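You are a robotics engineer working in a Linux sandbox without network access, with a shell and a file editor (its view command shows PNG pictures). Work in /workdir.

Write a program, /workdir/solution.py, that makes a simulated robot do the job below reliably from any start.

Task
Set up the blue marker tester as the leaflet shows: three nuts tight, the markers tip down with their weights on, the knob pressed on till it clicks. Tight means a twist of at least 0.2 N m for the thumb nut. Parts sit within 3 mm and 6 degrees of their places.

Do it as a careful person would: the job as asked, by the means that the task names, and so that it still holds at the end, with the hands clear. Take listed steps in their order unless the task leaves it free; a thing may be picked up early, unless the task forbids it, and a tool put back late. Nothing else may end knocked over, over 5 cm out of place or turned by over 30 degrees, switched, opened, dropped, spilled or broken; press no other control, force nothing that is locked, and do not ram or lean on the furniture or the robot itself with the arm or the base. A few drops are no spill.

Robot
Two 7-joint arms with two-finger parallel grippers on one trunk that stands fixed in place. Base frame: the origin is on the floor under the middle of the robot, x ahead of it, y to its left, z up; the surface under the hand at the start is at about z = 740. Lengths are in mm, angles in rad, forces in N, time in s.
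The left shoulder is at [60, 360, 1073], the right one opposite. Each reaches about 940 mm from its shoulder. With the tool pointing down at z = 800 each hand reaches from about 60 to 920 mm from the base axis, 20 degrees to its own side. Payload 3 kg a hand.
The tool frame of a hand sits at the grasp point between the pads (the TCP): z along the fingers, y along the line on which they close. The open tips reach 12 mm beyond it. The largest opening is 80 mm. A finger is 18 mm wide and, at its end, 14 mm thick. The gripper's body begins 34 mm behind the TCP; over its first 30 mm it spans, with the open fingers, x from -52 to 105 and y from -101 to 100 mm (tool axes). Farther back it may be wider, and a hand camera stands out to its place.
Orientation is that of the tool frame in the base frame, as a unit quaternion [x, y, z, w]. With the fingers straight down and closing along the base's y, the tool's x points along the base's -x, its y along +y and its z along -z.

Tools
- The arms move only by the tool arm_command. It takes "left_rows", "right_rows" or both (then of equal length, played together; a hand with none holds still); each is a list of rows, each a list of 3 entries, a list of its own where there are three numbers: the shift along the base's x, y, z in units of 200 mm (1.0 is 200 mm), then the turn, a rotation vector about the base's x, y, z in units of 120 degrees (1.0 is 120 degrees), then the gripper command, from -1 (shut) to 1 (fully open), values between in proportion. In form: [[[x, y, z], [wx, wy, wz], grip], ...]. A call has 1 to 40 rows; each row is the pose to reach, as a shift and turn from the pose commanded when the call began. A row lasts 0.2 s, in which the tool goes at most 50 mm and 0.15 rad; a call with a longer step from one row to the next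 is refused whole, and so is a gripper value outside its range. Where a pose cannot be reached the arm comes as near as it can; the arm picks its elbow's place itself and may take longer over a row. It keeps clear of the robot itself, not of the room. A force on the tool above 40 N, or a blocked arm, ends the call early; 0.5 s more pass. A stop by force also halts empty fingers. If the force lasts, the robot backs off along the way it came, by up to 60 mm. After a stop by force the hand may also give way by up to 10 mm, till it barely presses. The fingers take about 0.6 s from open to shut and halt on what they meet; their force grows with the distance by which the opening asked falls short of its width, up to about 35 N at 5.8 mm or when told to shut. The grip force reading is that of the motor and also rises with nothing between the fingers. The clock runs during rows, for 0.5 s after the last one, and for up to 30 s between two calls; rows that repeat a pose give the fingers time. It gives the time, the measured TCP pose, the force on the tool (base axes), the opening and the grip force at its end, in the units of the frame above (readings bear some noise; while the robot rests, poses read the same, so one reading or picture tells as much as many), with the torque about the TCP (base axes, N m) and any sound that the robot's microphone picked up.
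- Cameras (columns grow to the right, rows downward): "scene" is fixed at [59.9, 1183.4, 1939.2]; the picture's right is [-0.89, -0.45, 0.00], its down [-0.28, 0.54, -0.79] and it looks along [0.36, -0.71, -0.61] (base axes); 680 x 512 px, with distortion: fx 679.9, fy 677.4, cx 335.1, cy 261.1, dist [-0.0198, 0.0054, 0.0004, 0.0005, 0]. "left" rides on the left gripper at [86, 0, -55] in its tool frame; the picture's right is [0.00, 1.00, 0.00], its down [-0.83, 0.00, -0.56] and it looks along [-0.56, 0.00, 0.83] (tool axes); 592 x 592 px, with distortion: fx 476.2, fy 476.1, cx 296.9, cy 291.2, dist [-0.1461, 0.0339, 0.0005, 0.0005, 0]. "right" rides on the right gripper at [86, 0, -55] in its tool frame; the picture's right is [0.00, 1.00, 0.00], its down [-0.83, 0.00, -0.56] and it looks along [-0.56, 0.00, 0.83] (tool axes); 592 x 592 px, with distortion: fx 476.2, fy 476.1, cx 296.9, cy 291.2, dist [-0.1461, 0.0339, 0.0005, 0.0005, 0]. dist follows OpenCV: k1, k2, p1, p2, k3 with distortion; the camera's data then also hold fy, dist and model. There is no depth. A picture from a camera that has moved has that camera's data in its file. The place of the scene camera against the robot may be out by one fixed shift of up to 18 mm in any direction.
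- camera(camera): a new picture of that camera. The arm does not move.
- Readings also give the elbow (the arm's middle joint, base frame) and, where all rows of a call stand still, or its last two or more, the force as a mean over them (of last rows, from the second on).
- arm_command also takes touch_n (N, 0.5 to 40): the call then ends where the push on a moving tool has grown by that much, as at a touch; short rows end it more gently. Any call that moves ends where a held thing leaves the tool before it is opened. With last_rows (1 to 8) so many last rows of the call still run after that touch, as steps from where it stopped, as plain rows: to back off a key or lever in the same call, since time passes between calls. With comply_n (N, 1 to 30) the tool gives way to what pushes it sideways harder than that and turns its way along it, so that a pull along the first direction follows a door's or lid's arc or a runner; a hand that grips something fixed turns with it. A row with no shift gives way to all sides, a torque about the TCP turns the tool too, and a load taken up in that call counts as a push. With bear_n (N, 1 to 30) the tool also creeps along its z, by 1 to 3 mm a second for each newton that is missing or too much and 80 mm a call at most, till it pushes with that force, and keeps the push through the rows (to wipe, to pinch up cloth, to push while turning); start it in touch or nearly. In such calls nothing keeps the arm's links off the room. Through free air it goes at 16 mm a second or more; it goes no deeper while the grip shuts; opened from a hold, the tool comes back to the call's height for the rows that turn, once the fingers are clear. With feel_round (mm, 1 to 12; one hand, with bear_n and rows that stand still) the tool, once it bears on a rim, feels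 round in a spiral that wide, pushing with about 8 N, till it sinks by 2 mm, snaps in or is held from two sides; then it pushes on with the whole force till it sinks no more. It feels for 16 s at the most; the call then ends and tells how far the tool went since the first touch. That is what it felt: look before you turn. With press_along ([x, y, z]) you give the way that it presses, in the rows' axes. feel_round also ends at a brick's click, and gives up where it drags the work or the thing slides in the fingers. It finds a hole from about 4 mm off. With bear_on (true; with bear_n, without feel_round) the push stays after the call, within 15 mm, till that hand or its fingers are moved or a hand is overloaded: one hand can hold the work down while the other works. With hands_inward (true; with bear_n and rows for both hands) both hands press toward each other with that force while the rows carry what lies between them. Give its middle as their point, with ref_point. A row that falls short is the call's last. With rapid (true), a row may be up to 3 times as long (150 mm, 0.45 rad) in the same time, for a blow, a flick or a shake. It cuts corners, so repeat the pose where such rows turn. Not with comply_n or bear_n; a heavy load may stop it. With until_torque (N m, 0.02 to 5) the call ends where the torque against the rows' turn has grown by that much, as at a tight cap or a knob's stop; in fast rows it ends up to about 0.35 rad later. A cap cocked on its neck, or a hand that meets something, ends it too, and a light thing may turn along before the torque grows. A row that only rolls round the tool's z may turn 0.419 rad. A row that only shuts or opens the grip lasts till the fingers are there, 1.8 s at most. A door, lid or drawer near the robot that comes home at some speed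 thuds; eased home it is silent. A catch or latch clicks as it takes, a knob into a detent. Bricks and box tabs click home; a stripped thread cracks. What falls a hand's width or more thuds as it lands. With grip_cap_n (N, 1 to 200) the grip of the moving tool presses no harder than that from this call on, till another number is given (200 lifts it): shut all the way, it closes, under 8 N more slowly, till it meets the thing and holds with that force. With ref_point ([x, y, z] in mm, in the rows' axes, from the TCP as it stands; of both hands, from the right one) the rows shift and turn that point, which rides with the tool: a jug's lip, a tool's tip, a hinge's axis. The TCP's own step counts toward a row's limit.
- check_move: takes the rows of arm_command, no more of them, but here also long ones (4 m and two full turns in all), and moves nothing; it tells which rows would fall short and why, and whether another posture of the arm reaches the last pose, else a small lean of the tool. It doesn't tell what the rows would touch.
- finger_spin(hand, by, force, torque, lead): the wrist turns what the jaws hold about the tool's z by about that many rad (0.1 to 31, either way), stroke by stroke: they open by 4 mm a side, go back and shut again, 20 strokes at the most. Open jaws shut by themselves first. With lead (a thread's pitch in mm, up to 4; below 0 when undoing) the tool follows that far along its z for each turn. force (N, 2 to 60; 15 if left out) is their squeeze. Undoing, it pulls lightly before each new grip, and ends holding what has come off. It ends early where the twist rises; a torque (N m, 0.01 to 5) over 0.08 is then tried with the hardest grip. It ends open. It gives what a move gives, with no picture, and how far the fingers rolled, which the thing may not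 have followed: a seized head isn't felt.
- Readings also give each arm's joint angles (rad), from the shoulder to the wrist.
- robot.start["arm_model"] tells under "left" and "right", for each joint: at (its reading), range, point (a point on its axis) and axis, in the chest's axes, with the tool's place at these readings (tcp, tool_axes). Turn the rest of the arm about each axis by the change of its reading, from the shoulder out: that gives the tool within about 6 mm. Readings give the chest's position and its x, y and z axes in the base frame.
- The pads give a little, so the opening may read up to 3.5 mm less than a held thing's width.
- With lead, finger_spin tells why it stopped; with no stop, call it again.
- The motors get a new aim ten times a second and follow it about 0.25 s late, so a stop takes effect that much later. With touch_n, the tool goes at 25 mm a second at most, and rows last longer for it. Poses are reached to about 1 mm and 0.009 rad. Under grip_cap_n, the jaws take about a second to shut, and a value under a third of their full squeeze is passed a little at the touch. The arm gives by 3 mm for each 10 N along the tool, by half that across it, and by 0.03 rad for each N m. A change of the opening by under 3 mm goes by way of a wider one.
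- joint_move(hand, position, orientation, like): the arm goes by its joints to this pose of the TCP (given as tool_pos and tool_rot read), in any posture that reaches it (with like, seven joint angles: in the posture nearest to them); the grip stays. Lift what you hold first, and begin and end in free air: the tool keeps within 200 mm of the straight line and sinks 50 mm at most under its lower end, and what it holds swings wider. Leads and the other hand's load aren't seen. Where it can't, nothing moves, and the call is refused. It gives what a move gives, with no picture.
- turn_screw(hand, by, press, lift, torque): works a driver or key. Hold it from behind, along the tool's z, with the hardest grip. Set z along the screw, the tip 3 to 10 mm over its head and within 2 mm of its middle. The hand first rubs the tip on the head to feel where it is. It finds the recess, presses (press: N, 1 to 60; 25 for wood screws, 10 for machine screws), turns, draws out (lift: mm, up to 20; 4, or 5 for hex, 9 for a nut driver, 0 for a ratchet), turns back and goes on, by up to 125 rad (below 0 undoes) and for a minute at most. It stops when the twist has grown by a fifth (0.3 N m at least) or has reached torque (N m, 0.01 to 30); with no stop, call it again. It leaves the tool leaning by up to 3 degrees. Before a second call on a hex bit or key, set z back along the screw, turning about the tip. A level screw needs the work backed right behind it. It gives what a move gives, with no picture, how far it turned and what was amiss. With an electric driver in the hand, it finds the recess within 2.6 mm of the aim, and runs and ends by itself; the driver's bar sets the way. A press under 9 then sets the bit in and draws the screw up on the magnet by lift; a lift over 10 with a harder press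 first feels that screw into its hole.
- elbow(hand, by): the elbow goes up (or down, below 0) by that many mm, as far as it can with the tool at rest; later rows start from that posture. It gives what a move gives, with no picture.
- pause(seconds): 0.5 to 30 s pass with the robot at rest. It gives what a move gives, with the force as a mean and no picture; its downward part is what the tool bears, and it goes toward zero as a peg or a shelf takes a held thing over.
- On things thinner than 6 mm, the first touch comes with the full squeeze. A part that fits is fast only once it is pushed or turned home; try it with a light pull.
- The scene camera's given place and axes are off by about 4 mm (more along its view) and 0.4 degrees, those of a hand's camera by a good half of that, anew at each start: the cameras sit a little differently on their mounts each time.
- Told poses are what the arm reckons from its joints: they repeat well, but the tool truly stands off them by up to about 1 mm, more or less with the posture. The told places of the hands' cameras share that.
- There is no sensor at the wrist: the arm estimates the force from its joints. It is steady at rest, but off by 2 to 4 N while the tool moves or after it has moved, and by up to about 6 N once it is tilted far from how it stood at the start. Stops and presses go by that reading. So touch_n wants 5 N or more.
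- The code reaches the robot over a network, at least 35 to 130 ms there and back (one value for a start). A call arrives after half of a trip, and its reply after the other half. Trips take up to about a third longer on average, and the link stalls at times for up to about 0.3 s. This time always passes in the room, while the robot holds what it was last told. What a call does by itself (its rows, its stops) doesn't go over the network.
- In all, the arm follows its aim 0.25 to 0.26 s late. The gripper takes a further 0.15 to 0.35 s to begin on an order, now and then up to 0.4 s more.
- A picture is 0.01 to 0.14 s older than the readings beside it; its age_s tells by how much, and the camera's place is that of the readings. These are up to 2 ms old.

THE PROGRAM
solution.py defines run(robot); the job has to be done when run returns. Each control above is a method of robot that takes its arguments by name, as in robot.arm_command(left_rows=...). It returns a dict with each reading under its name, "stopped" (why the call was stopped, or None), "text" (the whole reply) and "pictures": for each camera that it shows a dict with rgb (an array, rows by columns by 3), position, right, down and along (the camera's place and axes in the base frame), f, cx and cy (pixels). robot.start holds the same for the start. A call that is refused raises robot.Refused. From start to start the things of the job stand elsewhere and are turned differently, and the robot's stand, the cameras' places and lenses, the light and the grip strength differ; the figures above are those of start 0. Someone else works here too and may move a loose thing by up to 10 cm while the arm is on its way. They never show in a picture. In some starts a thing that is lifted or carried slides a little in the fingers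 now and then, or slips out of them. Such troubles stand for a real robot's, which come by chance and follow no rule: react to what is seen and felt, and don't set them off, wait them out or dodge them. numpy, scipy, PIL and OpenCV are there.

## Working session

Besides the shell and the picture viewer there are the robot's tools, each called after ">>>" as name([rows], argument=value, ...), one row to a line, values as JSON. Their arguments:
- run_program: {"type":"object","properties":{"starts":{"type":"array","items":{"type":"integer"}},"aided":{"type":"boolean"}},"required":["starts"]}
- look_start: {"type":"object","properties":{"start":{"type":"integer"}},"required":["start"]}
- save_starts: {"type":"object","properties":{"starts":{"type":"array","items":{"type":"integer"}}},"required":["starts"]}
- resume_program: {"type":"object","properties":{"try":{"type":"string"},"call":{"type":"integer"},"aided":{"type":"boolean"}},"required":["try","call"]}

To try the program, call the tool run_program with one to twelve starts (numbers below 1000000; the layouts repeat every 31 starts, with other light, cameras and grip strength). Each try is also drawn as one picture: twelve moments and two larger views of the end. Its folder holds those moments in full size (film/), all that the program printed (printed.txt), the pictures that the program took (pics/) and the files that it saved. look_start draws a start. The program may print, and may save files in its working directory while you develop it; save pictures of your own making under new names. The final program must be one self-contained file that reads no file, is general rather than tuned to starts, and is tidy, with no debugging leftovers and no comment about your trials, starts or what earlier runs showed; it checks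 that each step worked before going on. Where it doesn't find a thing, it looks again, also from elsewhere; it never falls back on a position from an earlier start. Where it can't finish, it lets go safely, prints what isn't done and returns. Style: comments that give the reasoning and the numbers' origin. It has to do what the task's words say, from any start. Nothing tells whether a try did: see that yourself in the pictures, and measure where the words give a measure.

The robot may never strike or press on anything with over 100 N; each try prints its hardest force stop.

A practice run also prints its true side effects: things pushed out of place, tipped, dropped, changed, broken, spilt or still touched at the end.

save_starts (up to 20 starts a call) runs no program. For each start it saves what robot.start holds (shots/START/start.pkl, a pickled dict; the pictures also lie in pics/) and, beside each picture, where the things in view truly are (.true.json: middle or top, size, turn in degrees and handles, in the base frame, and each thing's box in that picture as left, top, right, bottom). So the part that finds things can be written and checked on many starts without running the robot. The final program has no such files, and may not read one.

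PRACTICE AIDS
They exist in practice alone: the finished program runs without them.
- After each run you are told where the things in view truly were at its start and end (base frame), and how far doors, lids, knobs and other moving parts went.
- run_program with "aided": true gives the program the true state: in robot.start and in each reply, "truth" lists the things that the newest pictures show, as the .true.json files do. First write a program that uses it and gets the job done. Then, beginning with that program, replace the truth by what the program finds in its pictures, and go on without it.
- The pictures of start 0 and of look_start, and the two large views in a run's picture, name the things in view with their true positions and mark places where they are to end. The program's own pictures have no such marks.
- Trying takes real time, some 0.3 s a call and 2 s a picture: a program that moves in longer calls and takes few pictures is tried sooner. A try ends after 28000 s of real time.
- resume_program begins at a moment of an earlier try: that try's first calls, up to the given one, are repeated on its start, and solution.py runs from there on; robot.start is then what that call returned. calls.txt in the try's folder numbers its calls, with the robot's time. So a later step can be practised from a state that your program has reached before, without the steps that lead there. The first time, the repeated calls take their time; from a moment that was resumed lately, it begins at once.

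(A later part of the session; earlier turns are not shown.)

>>> run_program(starts=[224,226,239,243,217,218,221,222,230,233,242,246])

```text
start 224: the program ran to its end; ended at 1086 s after 490 calls; force stops 0; side effects: none; picture: runs/045_start224/film.png
truly, at the start (base frame, mm): thrust ring middle [599.0, 84.0, 755.0], turned 105.0 degrees; test disc middle [628.0, -305.0, 750.0], turned 69.0 degrees; pillar middle [720.0, 166.0, 785.0], turned -90.0 degrees; pillar middle [720.0, 120.0, 785.0], turned -90.0 degrees; bridge bar middle [560.0, -90.0, 745.0], turned -90.0 degrees; guide bush middle [442.0, 5.0, 755.0], turned -76.0 degrees; test marker middle [770.0, 119.0, 820.0], turned -90.0 degrees; load weight middle [582.0, 253.0, 754.0], turned -93.0 degrees; guide bush middle [714.0, 260.0, 755.0], turned -168.0 degrees; test marker middle [770.0, 73.0, 820.0], turned -90.0 degrees; load weight middle [858.0, 187.0, 754.0], turned 74.0 degrees; guide bush middle [794.0, 37.0, 755.0], turned -22.0 degrees; test marker middle [768.0, 166.0, 820.0], turned -90.0 degrees; load weight middle [602.0, -154.0, 754.0], turned 140.0 degrees; thumb nut middle [488.0, -116.0, 747.0], turned -174.0 degrees; thumb nut middle [593.0, -65.0, 747.0], turned 2.0 degrees
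truly, at the end (base frame, mm): test disc middle [700.0, -89.0, 800.0], turned 76.0 degrees; pillar middle [742.0, -178.0, 815.0], turned 142.0 degrees; pillar middle [742.0, -2.0, 815.0], turned -31.0 degrees; bridge bar middle [742.0, -89.0, 855.0], turned -90.0 degrees; guide bush middle [742.0, -50.0, 859.0], turned -99.0 degrees; test marker middle [742.0, -50.0, 862.0], turned -44.0 degrees; guide bush middle [742.0, -129.0, 859.0], turned 177.0 degrees; test marker middle [742.0, -90.0, 862.0], turned -97.0 degrees; load weight middle [741.0, -91.0, 928.0], turned 22.0 degrees; guide bush middle [742.0, -90.0, 859.0], turned -7.0 degrees; test marker middle [742.0, -130.0, 862.0], turned -38.0 degrees; load weight middle [741.0, -51.0, 928.0], turned -168.0 degrees; thumb nut middle [742.0, -2.0, 867.0], turned 165.0 degrees; thumb nut middle [700.0, -90.0, 817.0], turned 45.0 degrees; thumb nut middle [742.0, -178.0, 867.0], turned 133.0 degrees; speed knob middle [642.0, -172.0, 789.0], turned -143.0 degrees
t81 c34 RAKE bush [792.7  36.7 754.3]
t866 c366 G c +0.3 +0.3
t986 c433 G c +0.4 +0.6 | t +0.7 +0.4 | t +0.6 +0.1 | t +0.5 -0.1
t1080 c489 G c +0.5 +0.7 | t +0.7 +0.4 w -0.1 -1.6 =1.6 | t +0.6 +0.3 w -0.6 -1.3 =1.4 | t +0.3 -0.1 w +1.0 -0.6 =1.2
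t1086 c490 The tester is set up.

start 226: the program ran to its end; ended at 1154 s after 541 calls; force stops 0; side effects: none; picture: runs/045_start226/film.png
truly, at the start (base frame, mm): thrust ring middle [564.0, -71.0, 755.0], turned 37.0 degrees; test disc middle [724.0, -336.0, 750.0], turned -180.0 degrees; pillar middle [720.0, 166.0, 785.0], turned -90.0 degrees; pillar middle [720.0, 120.0, 785.0], turned -90.0 degrees; bridge bar middle [560.0, -90.0, 745.0], turned -90.0 degrees; guide bush middle [492.0, 49.0, 755.0], turned -28.0 degrees; test marker middle [770.0, 119.0, 820.0], turned -90.0 degrees; load weight middle [758.0, 251.0, 754.0], turned -170.0 degrees; guide bush middle [536.0, -286.0, 753.0], turned 142.0 degrees; test marker middle [770.0, 73.0, 820.0], turned -90.0 degrees; load weight middle [858.0, 173.0, 754.0], turned 76.0 degrees; guide bush middle [444.0, -106.0, 755.0], turned 95.0 degrees; test marker middle [768.0, 166.0, 820.0], turned -90.0 degrees; load weight middle [603.0, 6.0, 754.0], turned -114.0 degrees; thumb nut middle [450.0, -16.0, 747.0], turned 42.0 degrees; thumb nut middle [443.0, 147.0, 747.0], turned 47.0 degrees
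truly, at the end (base frame, mm): test disc middle [700.0, -90.0, 800.0], turned -143.0 degrees; pillar middle [742.0, -178.0, 815.0], turned 151.0 degrees; pillar middle [742.0, -2.0, 815.0], turned -16.0 degrees; bridge bar middle [742.0, -89.0, 855.0], turned -90.0 degrees; guide bush middle [742.0, -50.0, 859.0], turned -50.0 degrees; test marker middle [742.0, -50.0, 862.0], turned -45.0 degrees; load weight middle [741.0, -132.0, 928.0], turned 176.0 degrees; guide bush middle [742.0, -130.0, 859.0], turned 84.0 degrees; test marker middle [742.0, -90.0, 862.0], turned -97.0 degrees; load weight middle [741.0, -91.0, 928.0], turned 31.0 degrees; guide bush middle [743.0, -90.0, 859.0], turned 87.0 degrees; test marker middle [742.0, -130.0, 862.0], turned -35.0 degrees; load weight middle [741.0, -50.0, 928.0], turned -40.0 degrees; thumb nut middle [742.0, -2.0, 867.0], turned 34.0 degrees; thumb nut middle [742.0, -178.0, 867.0], turned -10.0 degrees; thumb nut middle [700.0, -90.0, 817.0], turned 89.0 degrees
t822 c350 G c +0.3 +0.3
t939 c413 G c +0.4 +0.4 | t +0.3 +0.2 | t +0.4 +0.2 | t +0.2 +0.3
t1033 c469 G c +0.6 +0.3 | t +0.7 +0.2 w -0.9 -0.5 =1.1 | t +0.9 +0.2 w -0.6 -1.9 =2.0 | t +0.7 +1.1 w -0.8 -2.9 =3.0
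t1058 c482 RESEAT the red marker
t1112 c518 G c +0.6 +0.3 | t +0.7 +0.1 w -1.3 -0.5 =1.4 | t +0.9 +0.2 w -1.0 -1.7 =2.0 | t +0.4 -0.1 w -2.8 +1.8 =3.4
t1148 c540 G c +0.6 +0.2 | t +0.7 +0.1 w -1.2 -0.6 =1.4 | t +0.8 +0.2 w -1.0 -1.9 =2.2 | t +0.8 -0.3 w -1.4 -2.0 =2.5
t1154 c541 The tester is set up.

start 239: the program ran to its end; ended at 1561 s after 664 calls; force stops 1, the hardest at 40 N; side effects: none; picture: runs/045_start239/film.png
truly, at the start (base frame, mm): thrust ring middle [627.0, -124.0, 755.0], turned -86.0 degrees; test disc middle [753.0, -309.0, 750.0], turned -111.0 degrees; pillar middle [770.0, 166.0, 785.0], turned -90.0 degrees; pillar middle [770.0, 120.0, 785.0], turned -90.0 degrees; bridge bar middle [610.0, -90.0, 745.0], turned -90.0 degrees; guide bush middle [613.0, 234.0, 755.0], turned -83.0 degrees; test marker middle [820.0, 118.0, 820.0], turned -90.0 degrees; load weight middle [647.0, -4.0, 753.0], turned 91.0 degrees; guide bush middle [695.0, 40.0, 761.0], turned -160.0 degrees; test marker middle [820.0, 72.0, 820.0], turned -90.0 degrees; load weight middle [490.0, -22.0, 754.0], turned -30.0 degrees; guide bush middle [859.0, 57.0, 755.0], turned -75.0 degrees; test marker middle [818.0, 166.0, 820.0], turned -90.0 degrees; load weight middle [911.0, 274.0, 754.0], turned 50.0 degrees; thumb nut middle [558.0, -184.0, 747.0], turned 135.0 degrees; thumb nut middle [552.0, 20.0, 747.0], turned 148.0 degrees
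truly, at the end (base frame, mm): test disc middle [750.0, -90.0, 800.0], turned -104.0 degrees; pillar middle [792.0, -178.0, 815.0], turned -22.0 degrees; pillar middle [792.0, -2.0, 815.0], turned 158.0 degrees; bridge bar middle [792.0, -89.0, 855.0], turned -90.0 degrees; guide bush middle [792.0, -90.0, 859.0], turned -69.0 degrees; test marker middle [792.0, -51.0, 862.0], turned -31.0 degrees; load weight middle [794.0, -130.0, 928.0], turned 176.0 degrees; guide bush middle [792.0, -50.0, 859.0], turned -178.0 degrees; test marker middle [792.0, -91.0, 862.0], turned -61.0 degrees; load weight middle [792.0, -53.0, 928.0], turned -75.0 degrees; guide bush middle [792.0, -130.0, 859.0], turned 77.0 degrees; test marker middle [793.0, -130.0, 862.0], turned -39.0 degrees; load weight middle [793.0, -92.0, 928.0], turned -10.0 degrees; thumb nut middle [750.0, -90.0, 817.0], turned 116.0 degrees; thumb nut middle [792.0, -2.0, 867.0], turned 75.0 degrees; thumb nut middle [792.0, -178.0, 867.0], turned -64.0 degrees
t134 c63 RAKE bush [858.5  57.7 754.9]
t880 c321 Looking again: the left arm met something: stopped in row 11 (left hand): the force on the tool passed its limit at 40 N (the readings are from after the stop); the commanded pose is now the measured 
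t1284 c506 G c +0.1 +0.4
t1416 c581 G c +0.1 +0.7 | t +0.1 +0.8 | t +0.5 +0.3 | t +0.2 +0.4
t1556 c663 G c +0.1 +0.9 | t -0.2 +0.7 w +0.2 -2.4 =2.4 | t +0.4 +0.2 w +0.6 -1.8 =1.9 | t +0.3 +0.4 w +1.3 +0.3 =1.4
t1561 c664 The tester is set up.

start 243: the program ran to its end; ended at 2299 s after 1457 calls; force stops 0; side effects: none; picture: runs/045_start243/film.png
truly, at the start (base frame, mm): thrust ring middle [843.0, 218.0, 745.0], turned 157.0 degrees; test disc middle [710.0, -332.0, 750.0], turned -163.0 degrees; pillar middle [720.0, 166.0, 785.0], turned -90.0 degrees; pillar middle [720.0, 120.0, 785.0], turned -90.0 degrees; bridge bar middle [556.0, -151.0, 745.0], turned -86.0 degrees; guide bush middle [672.0, 37.0, 755.0], turned -176.0 degrees; test marker middle [770.0, 118.0, 820.0], turned -90.0 degrees; load weight middle [469.0, 38.0, 754.0], turned -72.0 degrees; guide bush middle [740.0, 288.0, 755.0], turned -160.0 degrees; test marker middle [770.0, 72.0, 820.0], turned -90.0 degrees; load weight middle [433.0, -157.0, 754.0], turned 171.0 degrees; guide bush middle [578.0, 6.0, 755.0], turned 9.0 degrees; test marker middle [768.0, 166.0, 820.0], turned -90.0 degrees; load weight middle [583.0, 94.0, 764.0], turned -157.0 degrees; thumb nut middle [523.0, 11.0, 747.0], turned 5.0 degrees; thumb nut middle [453.0, 167.0, 747.0], turned -56.0 degrees
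truly, at the end (base frame, mm): test disc middle [700.0, -90.0, 800.0], turned -163.0 degrees; pillar middle [742.0, -177.0, 815.0], turned 82.0 degrees; pillar middle [742.0, -2.0, 815.0], turned -106.0 degrees; bridge bar middle [465.0, -57.0, 745.0], turned -45.0 degrees; guide bush middle [496.0, 224.0, 755.0], turned -147.0 degrees; test marker middle [770.0, 118.0, 820.0], turned -90.0 degrees; load weight middle [469.0, 38.0, 754.0], turned -72.0 degrees; guide bush middle [740.0, 288.0, 755.0], turned -160.0 degrees; test marker middle [770.0, 72.0, 820.0], turned -91.0 degrees; load weight middle [433.0, -157.0, 754.0], turned 171.0 degrees; guide bush middle [578.0, 6.0, 755.0], turned 9.0 degrees; test marker middle [768.0, 166.0, 820.0], turned -90.0 degrees; load weight middle [583.0, 94.0, 764.0], turned -157.0 degrees; thumb nut middle [700.0, -90.0, 817.0], turned -72.0 degrees; thumb nut middle [453.0, 167.0, 747.0], turned -56.0 degrees; thumb nut middle [487.0, -203.0, 747.0], turned -103.0 degrees
t112 c50 RAKE bush [672.1  36.8 755. ]
t767 c392 Looking again: no grasp suits the bar.
t1053 c594 Looking again: no grasp suits the bar.
t1341 c796 Looking again: no grasp suits the bar.
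t1625 c998 Looking again: no grasp suits the bar.
t1910 c1200 Looking again: no grasp suits the bar.
t1961 c1228 Looking again: the bar slipped out of the left hand.
t2007 c1254 Looking again: the bar is not where it was.
t2295 c1456 Looking again: no grasp suits the bar.
t2299 c1457 Not done: the bar, the left nut, the right nut, the left bush, the middle bush, the right bush, the black marker, the blue marker, the red marker, the left weight, the middle weight, the right weight.

start 217: the program ran to its end; ended at 1186 s after 522 calls; force stops 0; side effects: none; picture: runs/045_start217/film.png
truly, at the start (base frame, mm): thrust ring middle [668.0, 43.0, 752.0], turned -63.0 degrees; test disc middle [808.0, -327.0, 750.0], turned -86.0 degrees; pillar middle [770.0, 166.0, 785.0], turned -90.0 degrees; pillar middle [770.0, 120.0, 785.0], turned -90.0 degrees; bridge bar middle [535.0, -362.0, 745.0], turned 176.0 degrees; guide bush middle [555.0, -91.0, 755.0], turned 113.0 degrees; test marker middle [820.0, 118.0, 820.0], turned -90.0 degrees; load weight middle [877.0, 276.0, 754.0], turned 167.0 degrees; guide bush middle [815.0, 253.0, 755.0], turned 31.0 degrees; test marker middle [820.0, 72.0, 820.0], turned -90.0 degrees; load weight middle [604.0, 79.0, 764.0], turned -172.0 degrees; guide bush middle [553.0, 95.0, 755.0], turned 77.0 degrees; test marker middle [818.0, 166.0, 820.0], turned -90.0 degrees; load weight middle [509.0, -23.0, 754.0], turned -52.0 degrees; thumb nut middle [595.0, 21.0, 747.0], turned -7.0 degrees; thumb nut middle [611.0, -179.0, 747.0], turned 131.0 degrees
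truly, at the end (base frame, mm): test disc middle [750.0, -90.0, 800.0], turned -72.0 degrees; pillar middle [792.0, -178.0, 815.0], turned -15.0 degrees; pillar middle [792.0, -2.0, 815.0], turned -30.0 degrees; bridge bar middle [792.0, -90.0, 855.0], turned -90.0 degrees; guide bush middle [792.0, -50.0, 859.0], turned 87.0 degrees; test marker middle [792.0, -51.0, 862.0], turned -31.0 degrees; load weight middle [792.0, -132.0, 928.0], turned 41.0 degrees; guide bush middle [792.0, -130.0, 859.0], turned -4.0 degrees; test marker middle [791.0, -91.0, 862.0], turned -68.0 degrees; load weight middle [791.0, -51.0, 928.0], turned -127.0 degrees; guide bush middle [792.0, -90.0, 859.0], turned 25.0 degrees; test marker middle [792.0, -131.0, 862.0], turned -37.0 degrees; load weight middle [791.0, -92.0, 928.0], turned -67.0 degrees; thumb nut middle [792.0, -2.0, 867.0], turned -84.0 degrees; thumb nut middle [750.0, -90.0, 817.0], turned 113.0 degrees; thumb nut middle [792.0, -178.0, 867.0], turned -80.0 degrees
t868 c337 G c -0.0 +0.4
t995 c410 G c +0.0 +0.5 | t -0.5 +1.0 | t -0.1 +0.3 | t -0.8 +0.4
t995 c410 RESEAT the black marker
t1024 c430 G c +0.1 +0.6 | t -0.3 +0.2 | t -0.0 +0.4 | t -0.7 +0.5
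t1145 c499 G c +0.0 +0.5 | t -0.3 +0.3 w -1.2 -1.4 =1.9 | t -0.0 +0.4 w -1.3 -2.3 =2.6 | t -0.7 +0.5 w -0.2 -2.7 =2.7
t1179 c521 G c +0.0 +0.5 | t -0.2 +0.3 w -1.2 -1.2 =1.8 | t -0.0 +0.5 w -1.2 -2.0 =2.4 | t -0.6 +0.6 w -0.6 -1.9 =2.0
t1186 c522 The tester is set up.

start 218: the program ran to its end; ended at 1163 s after 529 calls; force stops 0; side effects: none; picture: runs/045_start218/film.png
truly, at the start (base frame, mm): thrust ring middle [403.0, -66.0, 745.0], turned 109.0 degrees; test disc middle [728.0, -357.0, 750.0], turned -2.0 degrees; pillar middle [720.0, 116.0, 785.0], turned -90.0 degrees; pillar middle [720.0, 70.0, 785.0], turned -90.0 degrees; bridge bar middle [526.0, -189.0, 745.0], turned -86.0 degrees; guide bush middle [526.0, -6.0, 755.0], turned -177.0 degrees; test marker middle [770.0, 69.0, 820.0], turned -90.0 degrees; load weight middle [514.0, -166.0, 764.0], turned -104.0 degrees; guide bush middle [606.0, -117.0, 755.0], turned 162.0 degrees; test marker middle [770.0, 23.0, 820.0], turned -90.0 degrees; load weight middle [426.0, 176.0, 754.0], turned 48.0 degrees; guide bush middle [439.0, -249.0, 755.0], turned 178.0 degrees; test marker middle [768.0, 116.0, 820.0], turned -90.0 degrees; load weight middle [752.0, 197.0, 754.0], turned -96.0 degrees; thumb nut middle [492.0, 80.0, 747.0], turned -96.0 degrees; thumb nut middle [706.0, 8.0, 757.0], turned 129.0 degrees
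truly, at the end (base frame, mm): test disc middle [701.0, -140.0, 800.0], turned 13.0 degrees; pillar middle [742.0, -227.0, 815.0], turned -173.0 degrees; pillar middle [742.0, -52.0, 815.0], turned 164.0 degrees; bridge bar middle [742.0, -139.0, 855.0], turned -90.0 degrees; guide bush middle [742.0, -180.0, 859.0], turned 92.0 degrees; test marker middle [742.0, -100.0, 862.0], turned -99.0 degrees; load weight middle [741.0, -101.0, 928.0], turned -105.0 degrees; guide bush middle [742.0, -100.0, 859.0], turned -130.0 degrees; test marker middle [742.0, -140.0, 862.0], turned -105.0 degrees; load weight middle [740.0, -181.0, 928.0], turned 10.0 degrees; guide bush middle [742.0, -140.0, 859.0], turned -176.0 degrees; test marker middle [742.0, -180.0, 862.0], turned -75.0 degrees; load weight middle [741.0, -141.0, 928.0], turned -80.0 degrees; thumb nut middle [742.0, -52.0, 867.0], turned -143.0 degrees; thumb nut middle [742.0, -228.0, 867.0], turned -163.0 degrees; thumb nut middle [700.0, -140.0, 817.0], turned 165.0 degrees
t421 c179 Looking again: the fingers met something at the bar.
t928 c386 G c +0.2 +0.2
t1057 c472 G c +0.2 +0.4 | t +0.5 +0.1 | t +0.0 -0.1 | t +0.2 +0.6
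t1157 c528 G c +0.3 +0.4 | t +0.4 +0.2 w -1.4 -1.8 =2.3 | t +0.1 -0.1 w -1.5 -1.4 =2.0 | t +0.0 +0.6 w -1.8 -1.4 =2.3
t1163 c529 The tester is set up.

start 221: the program ran to its end; ended at 1232 s after 548 calls; force stops 0; side effects: none; picture: runs/045_start221/film.png
truly, at the start (base frame, mm): thrust ring middle [939.0, 263.0, 745.0], turned 51.0 degrees; test disc middle [680.0, -231.0, 750.0], turned 72.0 degrees; pillar middle [720.0, 266.0, 785.0], turned -90.0 degrees; pillar middle [720.0, 220.0, 785.0], turned -90.0 degrees; bridge bar middle [541.0, 7.0, 745.0], turned -90.0 degrees; guide bush middle [549.0, 182.0, 765.0], turned -121.0 degrees; test marker middle [770.0, 219.0, 820.0], turned -90.0 degrees; load weight middle [606.0, 101.0, 754.0], turned 146.0 degrees; guide bush middle [723.0, 158.0, 765.0], turned 28.0 degrees; test marker middle [770.0, 173.0, 820.0], turned -90.0 degrees; load weight middle [424.0, 49.0, 754.0], turned 10.0 degrees; guide bush middle [403.0, 129.0, 755.0], turned -73.0 degrees; test marker middle [768.0, 266.0, 820.0], turned -90.0 degrees; load weight middle [486.0, 51.0, 754.0], turned -48.0 degrees; thumb nut middle [437.0, 242.0, 747.0], turned 89.0 degrees; thumb nut middle [605.0, 47.0, 747.0], turned -34.0 degrees
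truly, at the end (base frame, mm): test disc middle [700.0, 10.0, 800.0], turned 109.0 degrees; pillar middle [742.0, -77.0, 815.0], turned -134.0 degrees; pillar middle [742.0, 98.0, 815.0], turned 6.0 degrees; bridge bar middle [742.0, 11.0, 855.0], turned -90.0 degrees; guide bush middle [742.0, 50.0, 859.0], turned -120.0 degrees; test marker middle [741.0, 50.0, 862.0], turned -83.0 degrees; load weight middle [740.0, 50.0, 928.0], turned 56.0 degrees; guide bush middle [742.0, -30.0, 859.0], turned -92.0 degrees; test marker middle [741.0, 10.0, 862.0], turned -45.0 degrees; load weight middle [743.0, -32.0, 928.0], turned -19.0 degrees; guide bush middle [742.0, 11.0, 859.0], turned -108.0 degrees; test marker middle [742.0, -30.0, 862.0], turned -127.0 degrees; load weight middle [740.0, 9.0, 928.0], turned -34.0 degrees; thumb nut middle [742.0, 98.0, 867.0], turned 55.0 degrees; thumb nut middle [742.0, -78.0, 867.0], turned 9.0 degrees; thumb nut middle [700.0, 10.0, 817.0], turned -134.0 degrees
t25 c20 RAKE ring [939.5 263.5 745. ]
t230 c98 Looking again: the knob is not where it was.
t990 c406 G c +0.3 +0.5
t1095 c473 G c +0.3 +0.9 | t -0.3 +0.3 | t -0.2 +0.9 | t -0.3 +0.6
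t1095 c473 RESEAT the black marker
t1129 c491 G c +0.3 +0.9 | t +0.2 +0.6 | t -0.3 +1.0 | t -0.5 +0.6
t1225 c547 G c +0.3 +0.9 | t +0.2 +0.6 w -1.6 -0.4 =1.6 | t -0.4 +0.9 w -2.0 -0.5 =2.1 | t -0.5 +0.7 w +0.5 -1.5 =1.6
t1232 c548 The tester is set up.

start 222: the program ran to its end; ended at 1084 s after 528 calls; force stops 0; side effects: none; picture: runs/045_start222/film.png
truly, at the start (base frame, mm): thrust ring middle [566.0, -204.0, 745.0], turned -77.0 degrees; test disc middle [669.0, -393.0, 750.0], turned 173.0 degrees; pillar middle [720.0, 66.0, 785.0], turned -90.0 degrees; pillar middle [720.0, 20.0, 785.0], turned -90.0 degrees; bridge bar middle [430.0, -155.0, 745.0], turned -105.0 degrees; guide bush middle [798.0, -188.0, 755.0], turned -80.0 degrees; test marker middle [770.0, 19.0, 820.0], turned -90.0 degrees; load weight middle [531.0, -128.0, 754.0], turned 88.0 degrees; guide bush middle [573.0, 151.0, 755.0], turned 129.0 degrees; test marker middle [770.0, -27.0, 820.0], turned -90.0 degrees; load weight middle [641.0, -14.0, 764.0], turned 38.0 degrees; guide bush middle [501.0, -6.0, 755.0], turned -13.0 degrees; test marker middle [768.0, 66.0, 820.0], turned -90.0 degrees; load weight middle [631.0, 132.0, 754.0], turned 14.0 degrees; thumb nut middle [714.0, 152.0, 747.0], turned -51.0 degrees; thumb nut middle [431.0, -96.0, 757.0], turned -5.0 degrees
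truly, at the end (base frame, mm): test disc middle [700.0, -190.0, 800.0], turned -172.0 degrees; pillar middle [742.0, -278.0, 815.0], turned -164.0 degrees; pillar middle [742.0, -102.0, 815.0], turned -75.0 degrees; bridge bar middle [742.0, -189.0, 855.0], turned -90.0 degrees; guide bush middle [742.0, -149.0, 859.0], turned -18.0 degrees; test marker middle [741.0, -150.0, 862.0], turned -112.0 degrees; load weight middle [739.0, -150.0, 928.0], turned 145.0 degrees; guide bush middle [742.0, -229.0, 859.0], turned 106.0 degrees; test marker middle [743.0, -190.0, 862.0], turned -151.0 degrees; load weight middle [743.0, -192.0, 928.0], turned 99.0 degrees; guide bush middle [742.0, -190.0, 859.0], turned -35.0 degrees; test marker middle [741.0, -230.0, 862.0], turned -68.0 degrees; load weight middle [741.0, -231.0, 928.0], turned 14.0 degrees; thumb nut middle [742.0, -102.0, 867.0], turned -52.0 degrees; thumb nut middle [700.0, -190.0, 817.0], turned -54.0 degrees; thumb nut middle [742.0, -278.0, 867.0], turned 34.0 degrees
t23 c20 RAKE nut [870.9  81.2 747.5]
t808 c356 G c +0.1 +0.4
t911 c425 G c +0.2 +0.5 | t +0.4 +0.4 | t -0.2 -0.2 | t -0.4 +0.5
t911 c425 RESEAT the blue marker
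t938 c443 G c +0.2 +0.6 | t +0.4 +0.3 | t +0.1 +0.5 | t -0.4 +0.5
t943 c447 Looking again: the weight is not where it was.
t994 c473 G c +0.2 +0.6 | t +0.3 +0.3 | t +0.1 +0.4 | t -0.4 +0.5
t1079 c527 G c +0.3 +0.6 | t +0.4 +0.3 w -2.3 -0.3 =2.3 | t +0.1 +0.5 w +1.0 -2.2 =2.4 | t -0.4 +0.4 w -1.4 -0.7 =1.6
t1084 c528 The tester is set up.

start 230: the program ran to its end; ended at 1522 s after 692 calls; force stops 0; side effects: none; picture: runs/045_start230/film.png
truly, at the start (base frame, mm): thrust ring middle [482.0, -5.0, 745.0], turned 91.0 degrees; test disc middle [703.0, -371.0, 750.0], turned -93.0 degrees; pillar middle [720.0, 116.0, 785.0], turned -90.0 degrees; pillar middle [720.0, 70.0, 785.0], turned -90.0 degrees; bridge bar middle [560.0, -140.0, 745.0], turned -90.0 degrees; guide bush middle [897.0, 115.0, 755.0], turned -56.0 degrees; test marker middle [770.0, 68.0, 820.0], turned -90.0 degrees; load weight middle [604.0, -58.0, 754.0], turned 102.0 degrees; guide bush middle [574.0, -114.0, 765.0], turned 51.0 degrees; test marker middle [770.0, 22.0, 820.0], turned -90.0 degrees; load weight middle [548.0, 66.0, 764.0], turned 121.0 degrees; guide bush middle [707.0, -10.0, 761.0], turned 29.0 degrees; test marker middle [768.0, 116.0, 820.0], turned -90.0 degrees; load weight middle [668.0, 199.0, 754.0], turned 135.0 degrees; thumb nut middle [485.0, -88.0, 747.0], turned -21.0 degrees; thumb nut middle [584.0, -298.0, 747.0], turned -162.0 degrees
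truly, at the end (base frame, mm): test disc middle [699.0, -140.0, 800.0], turned -71.0 degrees; pillar middle [742.0, -228.0, 815.0], turned 151.0 degrees; pillar middle [742.0, -52.0, 815.0], turned -68.0 degrees; bridge bar middle [742.0, -140.0, 855.0], turned -90.0 degrees; guide bush middle [742.0, -140.0, 859.0], turned -157.0 degrees; test marker middle [742.0, -101.0, 862.0], turned -98.0 degrees; load weight middle [741.0, -102.0, 928.0], turned 169.0 degrees; guide bush middle [742.0, -100.0, 859.0], turned 89.0 degrees; test marker middle [742.0, -140.0, 862.0], turned -98.0 degrees; load weight middle [742.0, -142.0, 928.0], turned 105.0 degrees; guide bush middle [742.0, -180.0, 859.0], turned 72.0 degrees; test marker middle [741.0, -180.0, 862.0], turned -71.0 degrees; load weight middle [741.0, -182.0, 928.0], turned -5.0 degrees; thumb nut middle [742.0, -52.0, 867.0], turned -63.0 degrees; thumb nut middle [700.0, -140.0, 817.0], turned -169.0 degrees; thumb nut middle [742.0, -228.0, 867.0], turned 64.0 degrees
t127 c61 RAKE bush [706.3 -10.4 760.2]
t283 c119 RAKE bush [896.1 114.6 755. ]
t689 c287 Looking again: the bar slipped out of the right hand.
t743 c317 Looking again: the bar slipped out of the right hand.
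t1180 c502 G c +0.2 +0.3
t1286 c569 G c +0.1 +0.3 | t +0.0 -0.1 | t +0.2 +0.1 | t -0.5 +0.2
t1356 c611 Looking again: the weight slipped out of the right hand.
t1418 c639 G c +0.1 +0.3 | t +0.1 +0.0 w -0.5 -2.3 =2.4 | t +0.2 +0.0 w +0.2 -1.7 =1.7 | t -0.5 +0.2
t1517 c691 G c +0.1 +0.3 | t +0.1 -0.0 w -0.5 -2.3 =2.4 | t +0.2 -0.1 w +0.2 -1.7 =1.8 | t -0.6 +0.0 w -0.8 -1.9 =2.1
t1522 c692 The tester is set up.

start 233: the program ran to its end; ended at 1235 s after 567 calls; force stops 0; side effects: none; picture: runs/045_start233/film.png
truly, at the start (base frame, mm): thrust ring middle [838.0, 79.0, 745.0], turned 65.0 degrees; test disc middle [628.0, -425.0, 750.0], turned -39.0 degrees; pillar middle [720.0, 66.0, 785.0], turned -90.0 degrees; pillar middle [720.0, 20.0, 785.0], turned -90.0 degrees; bridge bar middle [553.0, -178.0, 745.0], turned -92.0 degrees; guide bush middle [469.0, -196.0, 755.0], turned 122.0 degrees; test marker middle [770.0, 18.0, 820.0], turned -90.0 degrees; load weight middle [590.0, -180.0, 753.0], turned -94.0 degrees; guide bush middle [797.0, 138.0, 755.0], turned 42.0 degrees; test marker middle [770.0, -28.0, 820.0], turned -90.0 degrees; load weight middle [797.0, -182.0, 754.0], turned -25.0 degrees; guide bush middle [795.0, -339.0, 755.0], turned -138.0 degrees; test marker middle [768.0, 66.0, 820.0], turned -90.0 degrees; load weight middle [485.0, 31.0, 754.0], turned 29.0 degrees; thumb nut middle [469.0, -132.0, 747.0], turned 153.0 degrees; thumb nut middle [738.0, 175.0, 747.0], turned 162.0 degrees
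truly, at the end (base frame, mm): test disc middle [700.0, -190.0, 800.0], turned -32.0 degrees; pillar middle [742.0, -278.0, 815.0], turned -164.0 degrees; pillar middle [742.0, -103.0, 815.0], turned -172.0 degrees; bridge bar middle [742.0, -189.0, 855.0], turned -90.0 degrees; guide bush middle [742.0, -190.0, 859.0], turned 122.0 degrees; test marker middle [742.0, -150.0, 862.0], turned -114.0 degrees; load weight middle [741.0, -232.0, 928.0], turned -42.0 degrees; guide bush middle [742.0, -230.0, 859.0], turned 34.0 degrees; test marker middle [742.0, -190.0, 862.0], turned -141.0 degrees; load weight middle [740.0, -152.0, 928.0], turned 72.0 degrees; guide bush middle [742.0, -150.0, 859.0], turned -70.0 degrees; test marker middle [742.0, -231.0, 862.0], turned -76.0 degrees; load weight middle [741.0, -191.0, 928.0], turned 0.0 degrees; thumb nut middle [742.0, -102.0, 867.0], turned 116.0 degrees; thumb nut middle [742.0, -278.0, 867.0], turned 95.0 degrees; thumb nut middle [700.0, -190.0, 817.0], turned 40.0 degrees
t88 c34 RAKE ring [838.1  79.  745. ]
t937 c402 G c +0.0 +0.4
t1039 c465 G c +0.0 +0.5 | t +0.0 +0.5 | t -0.5 +0.1 | t -0.5 +0.2
t1229 c566 G c +0.1 +0.6 | t -0.1 +0.4 w -1.6 -1.9 =2.5 | t -0.8 +0.2 w -0.9 -1.1 =1.4 | t -0.7 +0.2 w -1.2 -2.2 =2.5
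t1235 c567 The tester is set up.

start 242: the program ran to its end; ended at 1452 s after 684 calls; force stops 0; side effects: none; picture: runs/045_start242/film.png
truly, at the start (base frame, mm): thrust ring middle [786.0, 78.0, 745.0], turned -100.0 degrees; test disc middle [757.0, -466.0, 750.0], turned 69.0 degrees; pillar middle [770.0, 16.0, 785.0], turned -90.0 degrees; pillar middle [770.0, -30.0, 785.0], turned -90.0 degrees; bridge bar middle [606.0, -252.0, 745.0], turned -98.0 degrees; guide bush middle [627.0, -230.0, 765.0], turned 152.0 degrees; test marker middle [820.0, -31.0, 820.0], turned -90.0 degrees; load weight middle [500.0, -168.0, 754.0], turned -168.0 degrees; guide bush middle [646.0, -319.0, 755.0], turned 123.0 degrees; test marker middle [820.0, -77.0, 820.0], turned -90.0 degrees; load weight middle [774.0, 136.0, 754.0], turned 107.0 degrees; guide bush middle [650.0, -164.0, 759.0], turned 64.0 degrees; test marker middle [818.0, 16.0, 820.0], turned -90.0 degrees; load weight middle [863.0, -303.0, 753.0], turned -86.0 degrees; thumb nut middle [636.0, 92.0, 747.0], turned 94.0 degrees; thumb nut middle [897.0, 79.0, 747.0], turned -90.0 degrees
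truly, at the end (base frame, mm): test disc middle [750.0, -240.0, 800.0], turned 103.0 degrees; pillar middle [792.0, -328.0, 815.0], turned 151.0 degrees; pillar middle [792.0, -152.0, 815.0], turned 150.0 degrees; bridge bar middle [792.0, -239.0, 855.0], turned -90.0 degrees; guide bush middle [792.0, -280.0, 859.0], turned -172.0 degrees; test marker middle [792.0, -200.0, 862.0], turned -97.0 degrees; load weight middle [790.0, -202.0, 928.0], turned 177.0 degrees; guide bush middle [792.0, -200.0, 859.0], turned 175.0 degrees; test marker middle [792.0, -240.0, 862.0], turned -77.0 degrees; load weight middle [792.0, -242.0, 928.0], turned 47.0 degrees; guide bush middle [792.0, -240.0, 859.0], turned 144.0 degrees; test marker middle [792.0, -280.0, 862.0], turned -68.0 degrees; load weight middle [792.0, -282.0, 928.0], turned 132.0 degrees; thumb nut middle [792.0, -152.0, 867.0], turned 47.0 degrees; thumb nut middle [792.0, -328.0, 867.0], turned -95.0 degrees; thumb nut middle [750.0, -240.0, 817.0], turned -157.0 degrees
t132 c64 RAKE nut [896.9  79.4 747.5]
t210 c102 RAKE weight [ 862.5 -303.1  753. ]
t1185 c526 G c +0.4 +0.6
t1300 c601 G c +0.6 +0.8 | t +0.6 +0.9 | t +0.6 +0.6 | t +0.1 +0.3
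t1447 c683 G c +0.6 +0.9 | t +0.7 +0.9 w -1.5 -2.0 =2.5 | t +0.6 +0.6 w -0.3 -1.7 =1.7 | t +0.1 +0.4 w -0.0 -1.5 =1.5
t1452 c684 The tester is set up.

start 246: the program ran to its end; ended at 1078 s after 508 calls; force stops 0; side effects: none; picture: runs/045_start246/film.png
truly, at the start (base frame, mm): thrust ring middle [479.0, 12.0, 745.0], turned 5.0 degrees; test disc middle [742.0, -374.0, 750.0], turned 76.0 degrees; pillar middle [770.0, 116.0, 785.0], turned -90.0 degrees; pillar middle [770.0, 70.0, 785.0], turned -90.0 degrees; bridge bar middle [487.0, -224.0, 745.0], turned 1.0 degrees; guide bush middle [809.0, 219.0, 755.0], turned 22.0 degrees; test marker middle [820.0, 69.0, 820.0], turned -90.0 degrees; load weight middle [627.0, -121.0, 754.0], turned -59.0 degrees; guide bush middle [574.0, -154.0, 755.0], turned 42.0 degrees; test marker middle [820.0, 23.0, 820.0], turned -90.0 degrees; load weight middle [507.0, -100.0, 754.0], turned -125.0 degrees; guide bush middle [562.0, 84.0, 755.0], turned 76.0 degrees; test marker middle [818.0, 116.0, 820.0], turned -90.0 degrees; load weight middle [575.0, -76.0, 754.0], turned 84.0 degrees; thumb nut middle [707.0, 187.0, 747.0], turned 148.0 degrees; thumb nut middle [889.0, 103.0, 747.0], turned 5.0 degrees
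truly, at the end (base frame, mm): test disc middle [751.0, -140.0, 800.0], turned 92.0 degrees; pillar middle [792.0, -228.0, 815.0], turned -98.0 degrees; pillar middle [792.0, -52.0, 815.0], turned -15.0 degrees; bridge bar middle [793.0, -140.0, 855.0], turned 90.0 degrees; guide bush middle [792.0, -180.0, 859.0], turned -7.0 degrees; test marker middle [792.0, -100.0, 862.0], turned -38.0 degrees; load weight middle [790.0, -101.0, 928.0], turned 1.0 degrees; guide bush middle [792.0, -100.0, 859.0], turned 42.0 degrees; test marker middle [792.0, -139.0, 862.0], turned -68.0 degrees; load weight middle [790.0, -181.0, 928.0], turned -109.0 degrees; guide bush middle [792.0, -139.0, 859.0], turned 54.0 degrees; test marker middle [792.0, -181.0, 862.0], turned -61.0 degrees; load weight middle [790.0, -138.0, 928.0], turned 17.0 degrees; thumb nut middle [792.0, -52.0, 867.0], turned 155.0 degrees; thumb nut middle [792.0, -228.0, 867.0], turned -31.0 degrees; thumb nut middle [750.0, -140.0, 817.0], turned -47.0 degrees
t23 c20 RAKE nut [889.6 103.6 747.5]
t836 c360 G c +0.3 +0.1
t954 c431 G c +0.3 +0.0 | t +0.1 +0.1 | t +0.3 +0.6 | t +0.2 -0.0
t1037 c485 G c +0.4 -0.1 | t +0.2 +0.1 w -1.9 -1.2 =2.3 | t +0.4 +0.6 w -2.6 -0.9 =2.7 | t +0.3 +0.0 w -1.6 -1.6 =2.3
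t1072 c507 G c +0.4 -0.0 | t +0.2 +0.1 w -1.8 -1.2 =2.2 | t +0.3 -0.0 w -1.6 +1.6 =2.3 | t +0.3 +0.0 w -1.5 -1.5 =2.2
t1078 c508 The tester is set up.
```

```bash
cd /workdir; grep -av "^      \.\|picture:\|drift" runs/045_start243/log.txt | grep -a -n -i "bar" | cut -c1-250 | sed -n 1,32p
```

```text
13:    bar [ 555.9 -150.4  745. ] T0.0
31:[  24.2 c20] urgent: ['bar [ 555.9 -150.4  745. ] T0.0', 'bush [672.1  36.8 755. ] T0.0'] (42.7s)
36:[  88.7 c36] ASIDE bar
37:[  88.7 c36] TAKE bar [ 555.9 -150.4  745. ] T0.0 left price 2.8 pitch -3 at [0.  0.  9.3] open 50 pick [ 555.9 -150.4  754.3] lean 3 yaw 274 place [ 488.  -104.   754.3] lean 3 yaw 315
38:[  96.0 c39] refit: bar [ 556.4 -150.8  745. ] T0.0 score 0.57 (0.0s)
39:[  96.0 c39] examine: bar was [ 555.9 -150.4  745. ] T0.0 seen [ 556.4 -150.8  745. ] T0.0 (0.1s)
40:[ 112.2 c50] refit: bar [ 488.6 -104.9  745. ] T0.0 score 0.60 (0.0s)
41:[ 112.2 c50] examine: bar was [ 488.2 -104.9  745. ] T0.0 seen [ 488.6 -104.9  745. ] T0.0 (0.1s)
138:[ 515.2 c209] STEP the bar
139:[ 515.2 c209] ASIDE bar
140:[ 515.2 c209] TAKE bar [ 488.6 -104.9  745. ] T0.0 left price 1.6 pitch 0 at [0.  0.  8.8] open 50 pick [ 488.6 -104.9  753.8] lean 0 yaw 315 place [ 488.  -104.   753.8] lean 0 yaw 315
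141:[ 523.3 c212] refit: bar [ 487.8 -104.6  745. ] T0.0 score 0.56 (0.1s)
142:[ 523.3 c212] examine: bar was [ 488.6 -104.9  745. ] T0.0 seen [ 487.8 -104.6  745. ] T0.0 (0.1s)
143:[ 539.1 c223] refit: bar [ 488.8 -104.1  745. ] T0.0 score 0.55 (0.1s)
144:[ 539.1 c223] examine: bar was [ 488.8 -104.3  745. ] T0.0 seen [ 488.8 -104.1  745. ] T0.0 (0.1s)
145:[ 539.1 c223] ASIDE bar
146:[ 539.1 c223] TAKE bar [ 488.8 -104.1  745. ] T0.0 left price 1.6 pitch 0 at [0.  0.  8.8] open 50 pick [ 488.8 -104.1  753.8] lean 0 yaw 315 place [ 488.  -104.   753.8] lean 0 yaw 315
147:[ 541.1 c225] refit: bar [ 488.9 -104.1  745. ] T0.0 score 0.56 (0.0s)
148:[ 541.1 c225] examine: bar was [ 488.8 -104.1  745. ] T0.0 seen [ 488.9 -104.1  745. ] T0.0 (0.1s)
149:[ 556.9 c236] refit: bar [ 488.7 -104.5  745. ] T0.0 score 0.57 (0.1s)
150:[ 556.9 c236] examine: bar was [ 488.9 -104.5  745. ] T0.0 seen [ 488.7 -104.5  745. ] T0.0 (0.1s)
151:[ 556.9 c236] ASIDE bar
152:[ 556.9 c236] TAKE bar [ 488.7 -104.5  745. ] T0.0 left price 1.6 pitch 0 at [0.  0.  8.8] open 50 pick [ 488.7 -104.5  753.8] lean 0 yaw 315 place [ 488.  -104.   753.8] lean 0 yaw 315
153:[ 559.1 c238] refit: bar [ 488.6 -104.2  745. ] T0.0 score 0.56 (0.1s)
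154:[ 559.1 c238] examine: bar was [ 488.7 -104.5  745. ] T0.0 seen [ 488.6 -104.2  745. ] T0.0 (0.1s)
155:[ 574.0 c249] refit: bar [ 489.2 -103.8  745. ] T0.0 score 0.58 (0.1s)
156:[ 574.0 c249] examine: bar was [ 489.  -103.8  745. ] T0.0 seen [ 489.2 -103.8  745. ] T0.0 (0.1s)
157:[ 574.0 c249] ASIDE bar
158:[ 574.0 c249] TAKE bar [ 489.2 -103.8  745. ] T0.0 left price 1.6 pitch 0 at [0.  0.  8.8] open 50 pick [ 489.2 -103.8  753.8] lean 0 yaw 315 place [ 488.  -104.   753.8] lean 0 yaw 315
159:[ 576.5 c251] refit: bar [ 489.2 -103.8  745. ] T0.0 score 0.57 (0.1s)
160:[ 576.5 c251] examine: bar was [ 489.2 -103.8  745. ] T0.0 seen [ 489.2 -103.8  745. ] T0.0 (0.1s)
161:[ 591.9 c262] refit: bar [ 488.4 -104.7  745. ] T0.0 score 0.57 (0.1s)
```

```bash
cd /workdir; grep -a -B14 "PRINT Looking again" runs/045_start239/log.txt | cut -c1-290; echo; grep -a -B9 "PRINT Looking again" runs/045_start218/log.txt | cut -c1-290
```

```text
      . 823.5 c308 l n40  p[791.9, -1.9, 876.6] F[4.9, -2.3, 0.1] T[0.24, 0.62, -0.06] w36.0 g0 e1110  
      . 826.3 c309 l n7  p[791.6, -2.2, 876.7] F[4.3, -3.2, 3.7] T[0.2, 0.59, -0.11] w26.0 g21 e1091  
      . 831.9 c310 l n25 {'until_torque': 0.2} p[791.7, -1.2, 876.3] F[4.5, -3.8, 1.3] T[0.34, 0.41, -0.12] w25.8 g22 e1102  
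      . 836.6 c311 l n15  p[790.7, -2.7, 876.6] F[0.3, -5.4, 1.6] T[0.53, 0.48, 0.16] w26.5 g22 e1088  
      . 843.0 c312 l n25 {'until_torque': 0.2} p[791.5, -1.3, 876.0] F[2.7, -1.8, 0.8] T[0.32, 0.59, -0.1] w26.5 g22 e1108  
      . 847.6 c313 l n15  p[791.9, -1.7, 877.4] F[8.9, -6.1, -0.6] T[0.45, 0.37, -0.06] w26.3 g22 e1074  
      . 853.5 c314 l n25 {'until_torque': 0.2} p[791.9, -1.9, 877.1] F[3.6, -1.8, 0.0] T[0.17, 0.56, -0.21] w25.3 g22 e1107 stopped in row 19 (left hand): the torque grew by the amount asked; the commanded pose is now the measured one 
      . 858.2 c315 l n12  p[791.0, -2.6, 877.0] F[18.5, -10.4, -0.8] T[0.18, 0.55, -0.08] w25.3 g22 e1066  
      . 859.3 c316 l n25 {'until_torque': 0.2} p[791.2, -2.5, 877.1] F[5.5, -4.2, -0.5] T[0.31, 0.43, 0.12] w25.3 g23 e1068 stopped in row 3 (left hand): the torque grew by the amount asked; the commanded pose is now the measured one 
      . 861.1 c317 l n3  p[792.3, -1.5, 876.9] F[18.7, -9.6, 0.1] T[0.21, 0.43, -0.15] w25.3 g22 e1076  
      . 867.4 c318 l n17 {'until_torque': 0.35} p[791.0, -1.6, 876.9] F[4.1, -0.9, 0.3] T[0.25, 0.65, 0.02] w26.5 g22 e1121  
      . 870.5 c319 l n11  p[790.0, -1.2, 876.2] F[2.6, -2.4, -0.6] T[0.24, 0.41, -0.03] w36.4 g0 e1069  ['left hand out of reach, approached as far as the arm can: row 10 (row 10: the arm is stretched; short by 2.0 mm and 0.07 rad)']
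      . 875.7 c320 l n17 {'until_torque': 0.35} p[789.7, -1.3, 876.1] F[3.5, -4.8, 0.0] T[0.45, 0.61, 0.03] w26.5 g23 e1122  
      . 879.5 c321 l n11  p[790.9, -2.9, 876.9] F[16.1, -7.7, -4.1] T[0.39, 0.68, -0.08] w26.5 g22 e1073 stopped in row 11 (left hand): the force on the tool passed its limit at 40 N (the readings are from after the 
[ 879.5 c321] PRINT Looking again: the left arm met something: stopped in row 11 (left hand): the force on the tool passed its limit at 40 N (the readings are from after the stop); the commanded pose is now the measured one.

[ 412.9 c174] STEP the bar
[ 412.9 c174] TAKE bar [ 527.9 -167.4  745. ] T0.0 right price 4.5 pitch 0 at [0.  0.  8.8] open 50 pick [ 527.9 -167.4  753.8] lean 0 yaw 90 place [ 741.8 -139.6  863.8] lean 0 yaw 90
      . 416.7 c175 r n14  p[527.7, -171.7, 809.3] F[0.6, -1.0, 2.0] T[0.13, 0.06, 0.27] w50.3 g0 e1334  
[ 416.7 c176] picture: #37 (0.0s)
[ 416.7 c176] refit: bar [ 527.8 -167.2  745. ] T0.0 score 0.57 (0.1s)
[ 416.7 c176] examine: bar was [ 527.9 -167.4  745. ] T0.0 seen [ 527.8 -167.2  745. ] T0.0 (0.1s)
      . 418.0 c177 r n2  p[527.5, -167.1, 781.7] F[0.9, 0.0, 0.0] T[-0.07, 0.22, 0.09] w50.3 g0 e1318  
      . 419.1 c178 r n2  p[527.7, -167.2, 781.7] F[-0.6, -0.5, -0.6] T[-0.06, 0.04, 0.11] w50.3 g0 e1318  
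      . 421.1 c179 r n8 {'touch_n': 8} p[528.5, -167.6, 762.4] F[0.3, 1.4, 1.6] T[-0.15, 0.06, 0.17] w50.3 g0 e1306 stopped in row 7 (right hand): the force on the tool changed by as much as was asked; the commanded pose now l 
[ 421.1 c179] PRINT Looking again: the fingers met something at the bar.
```

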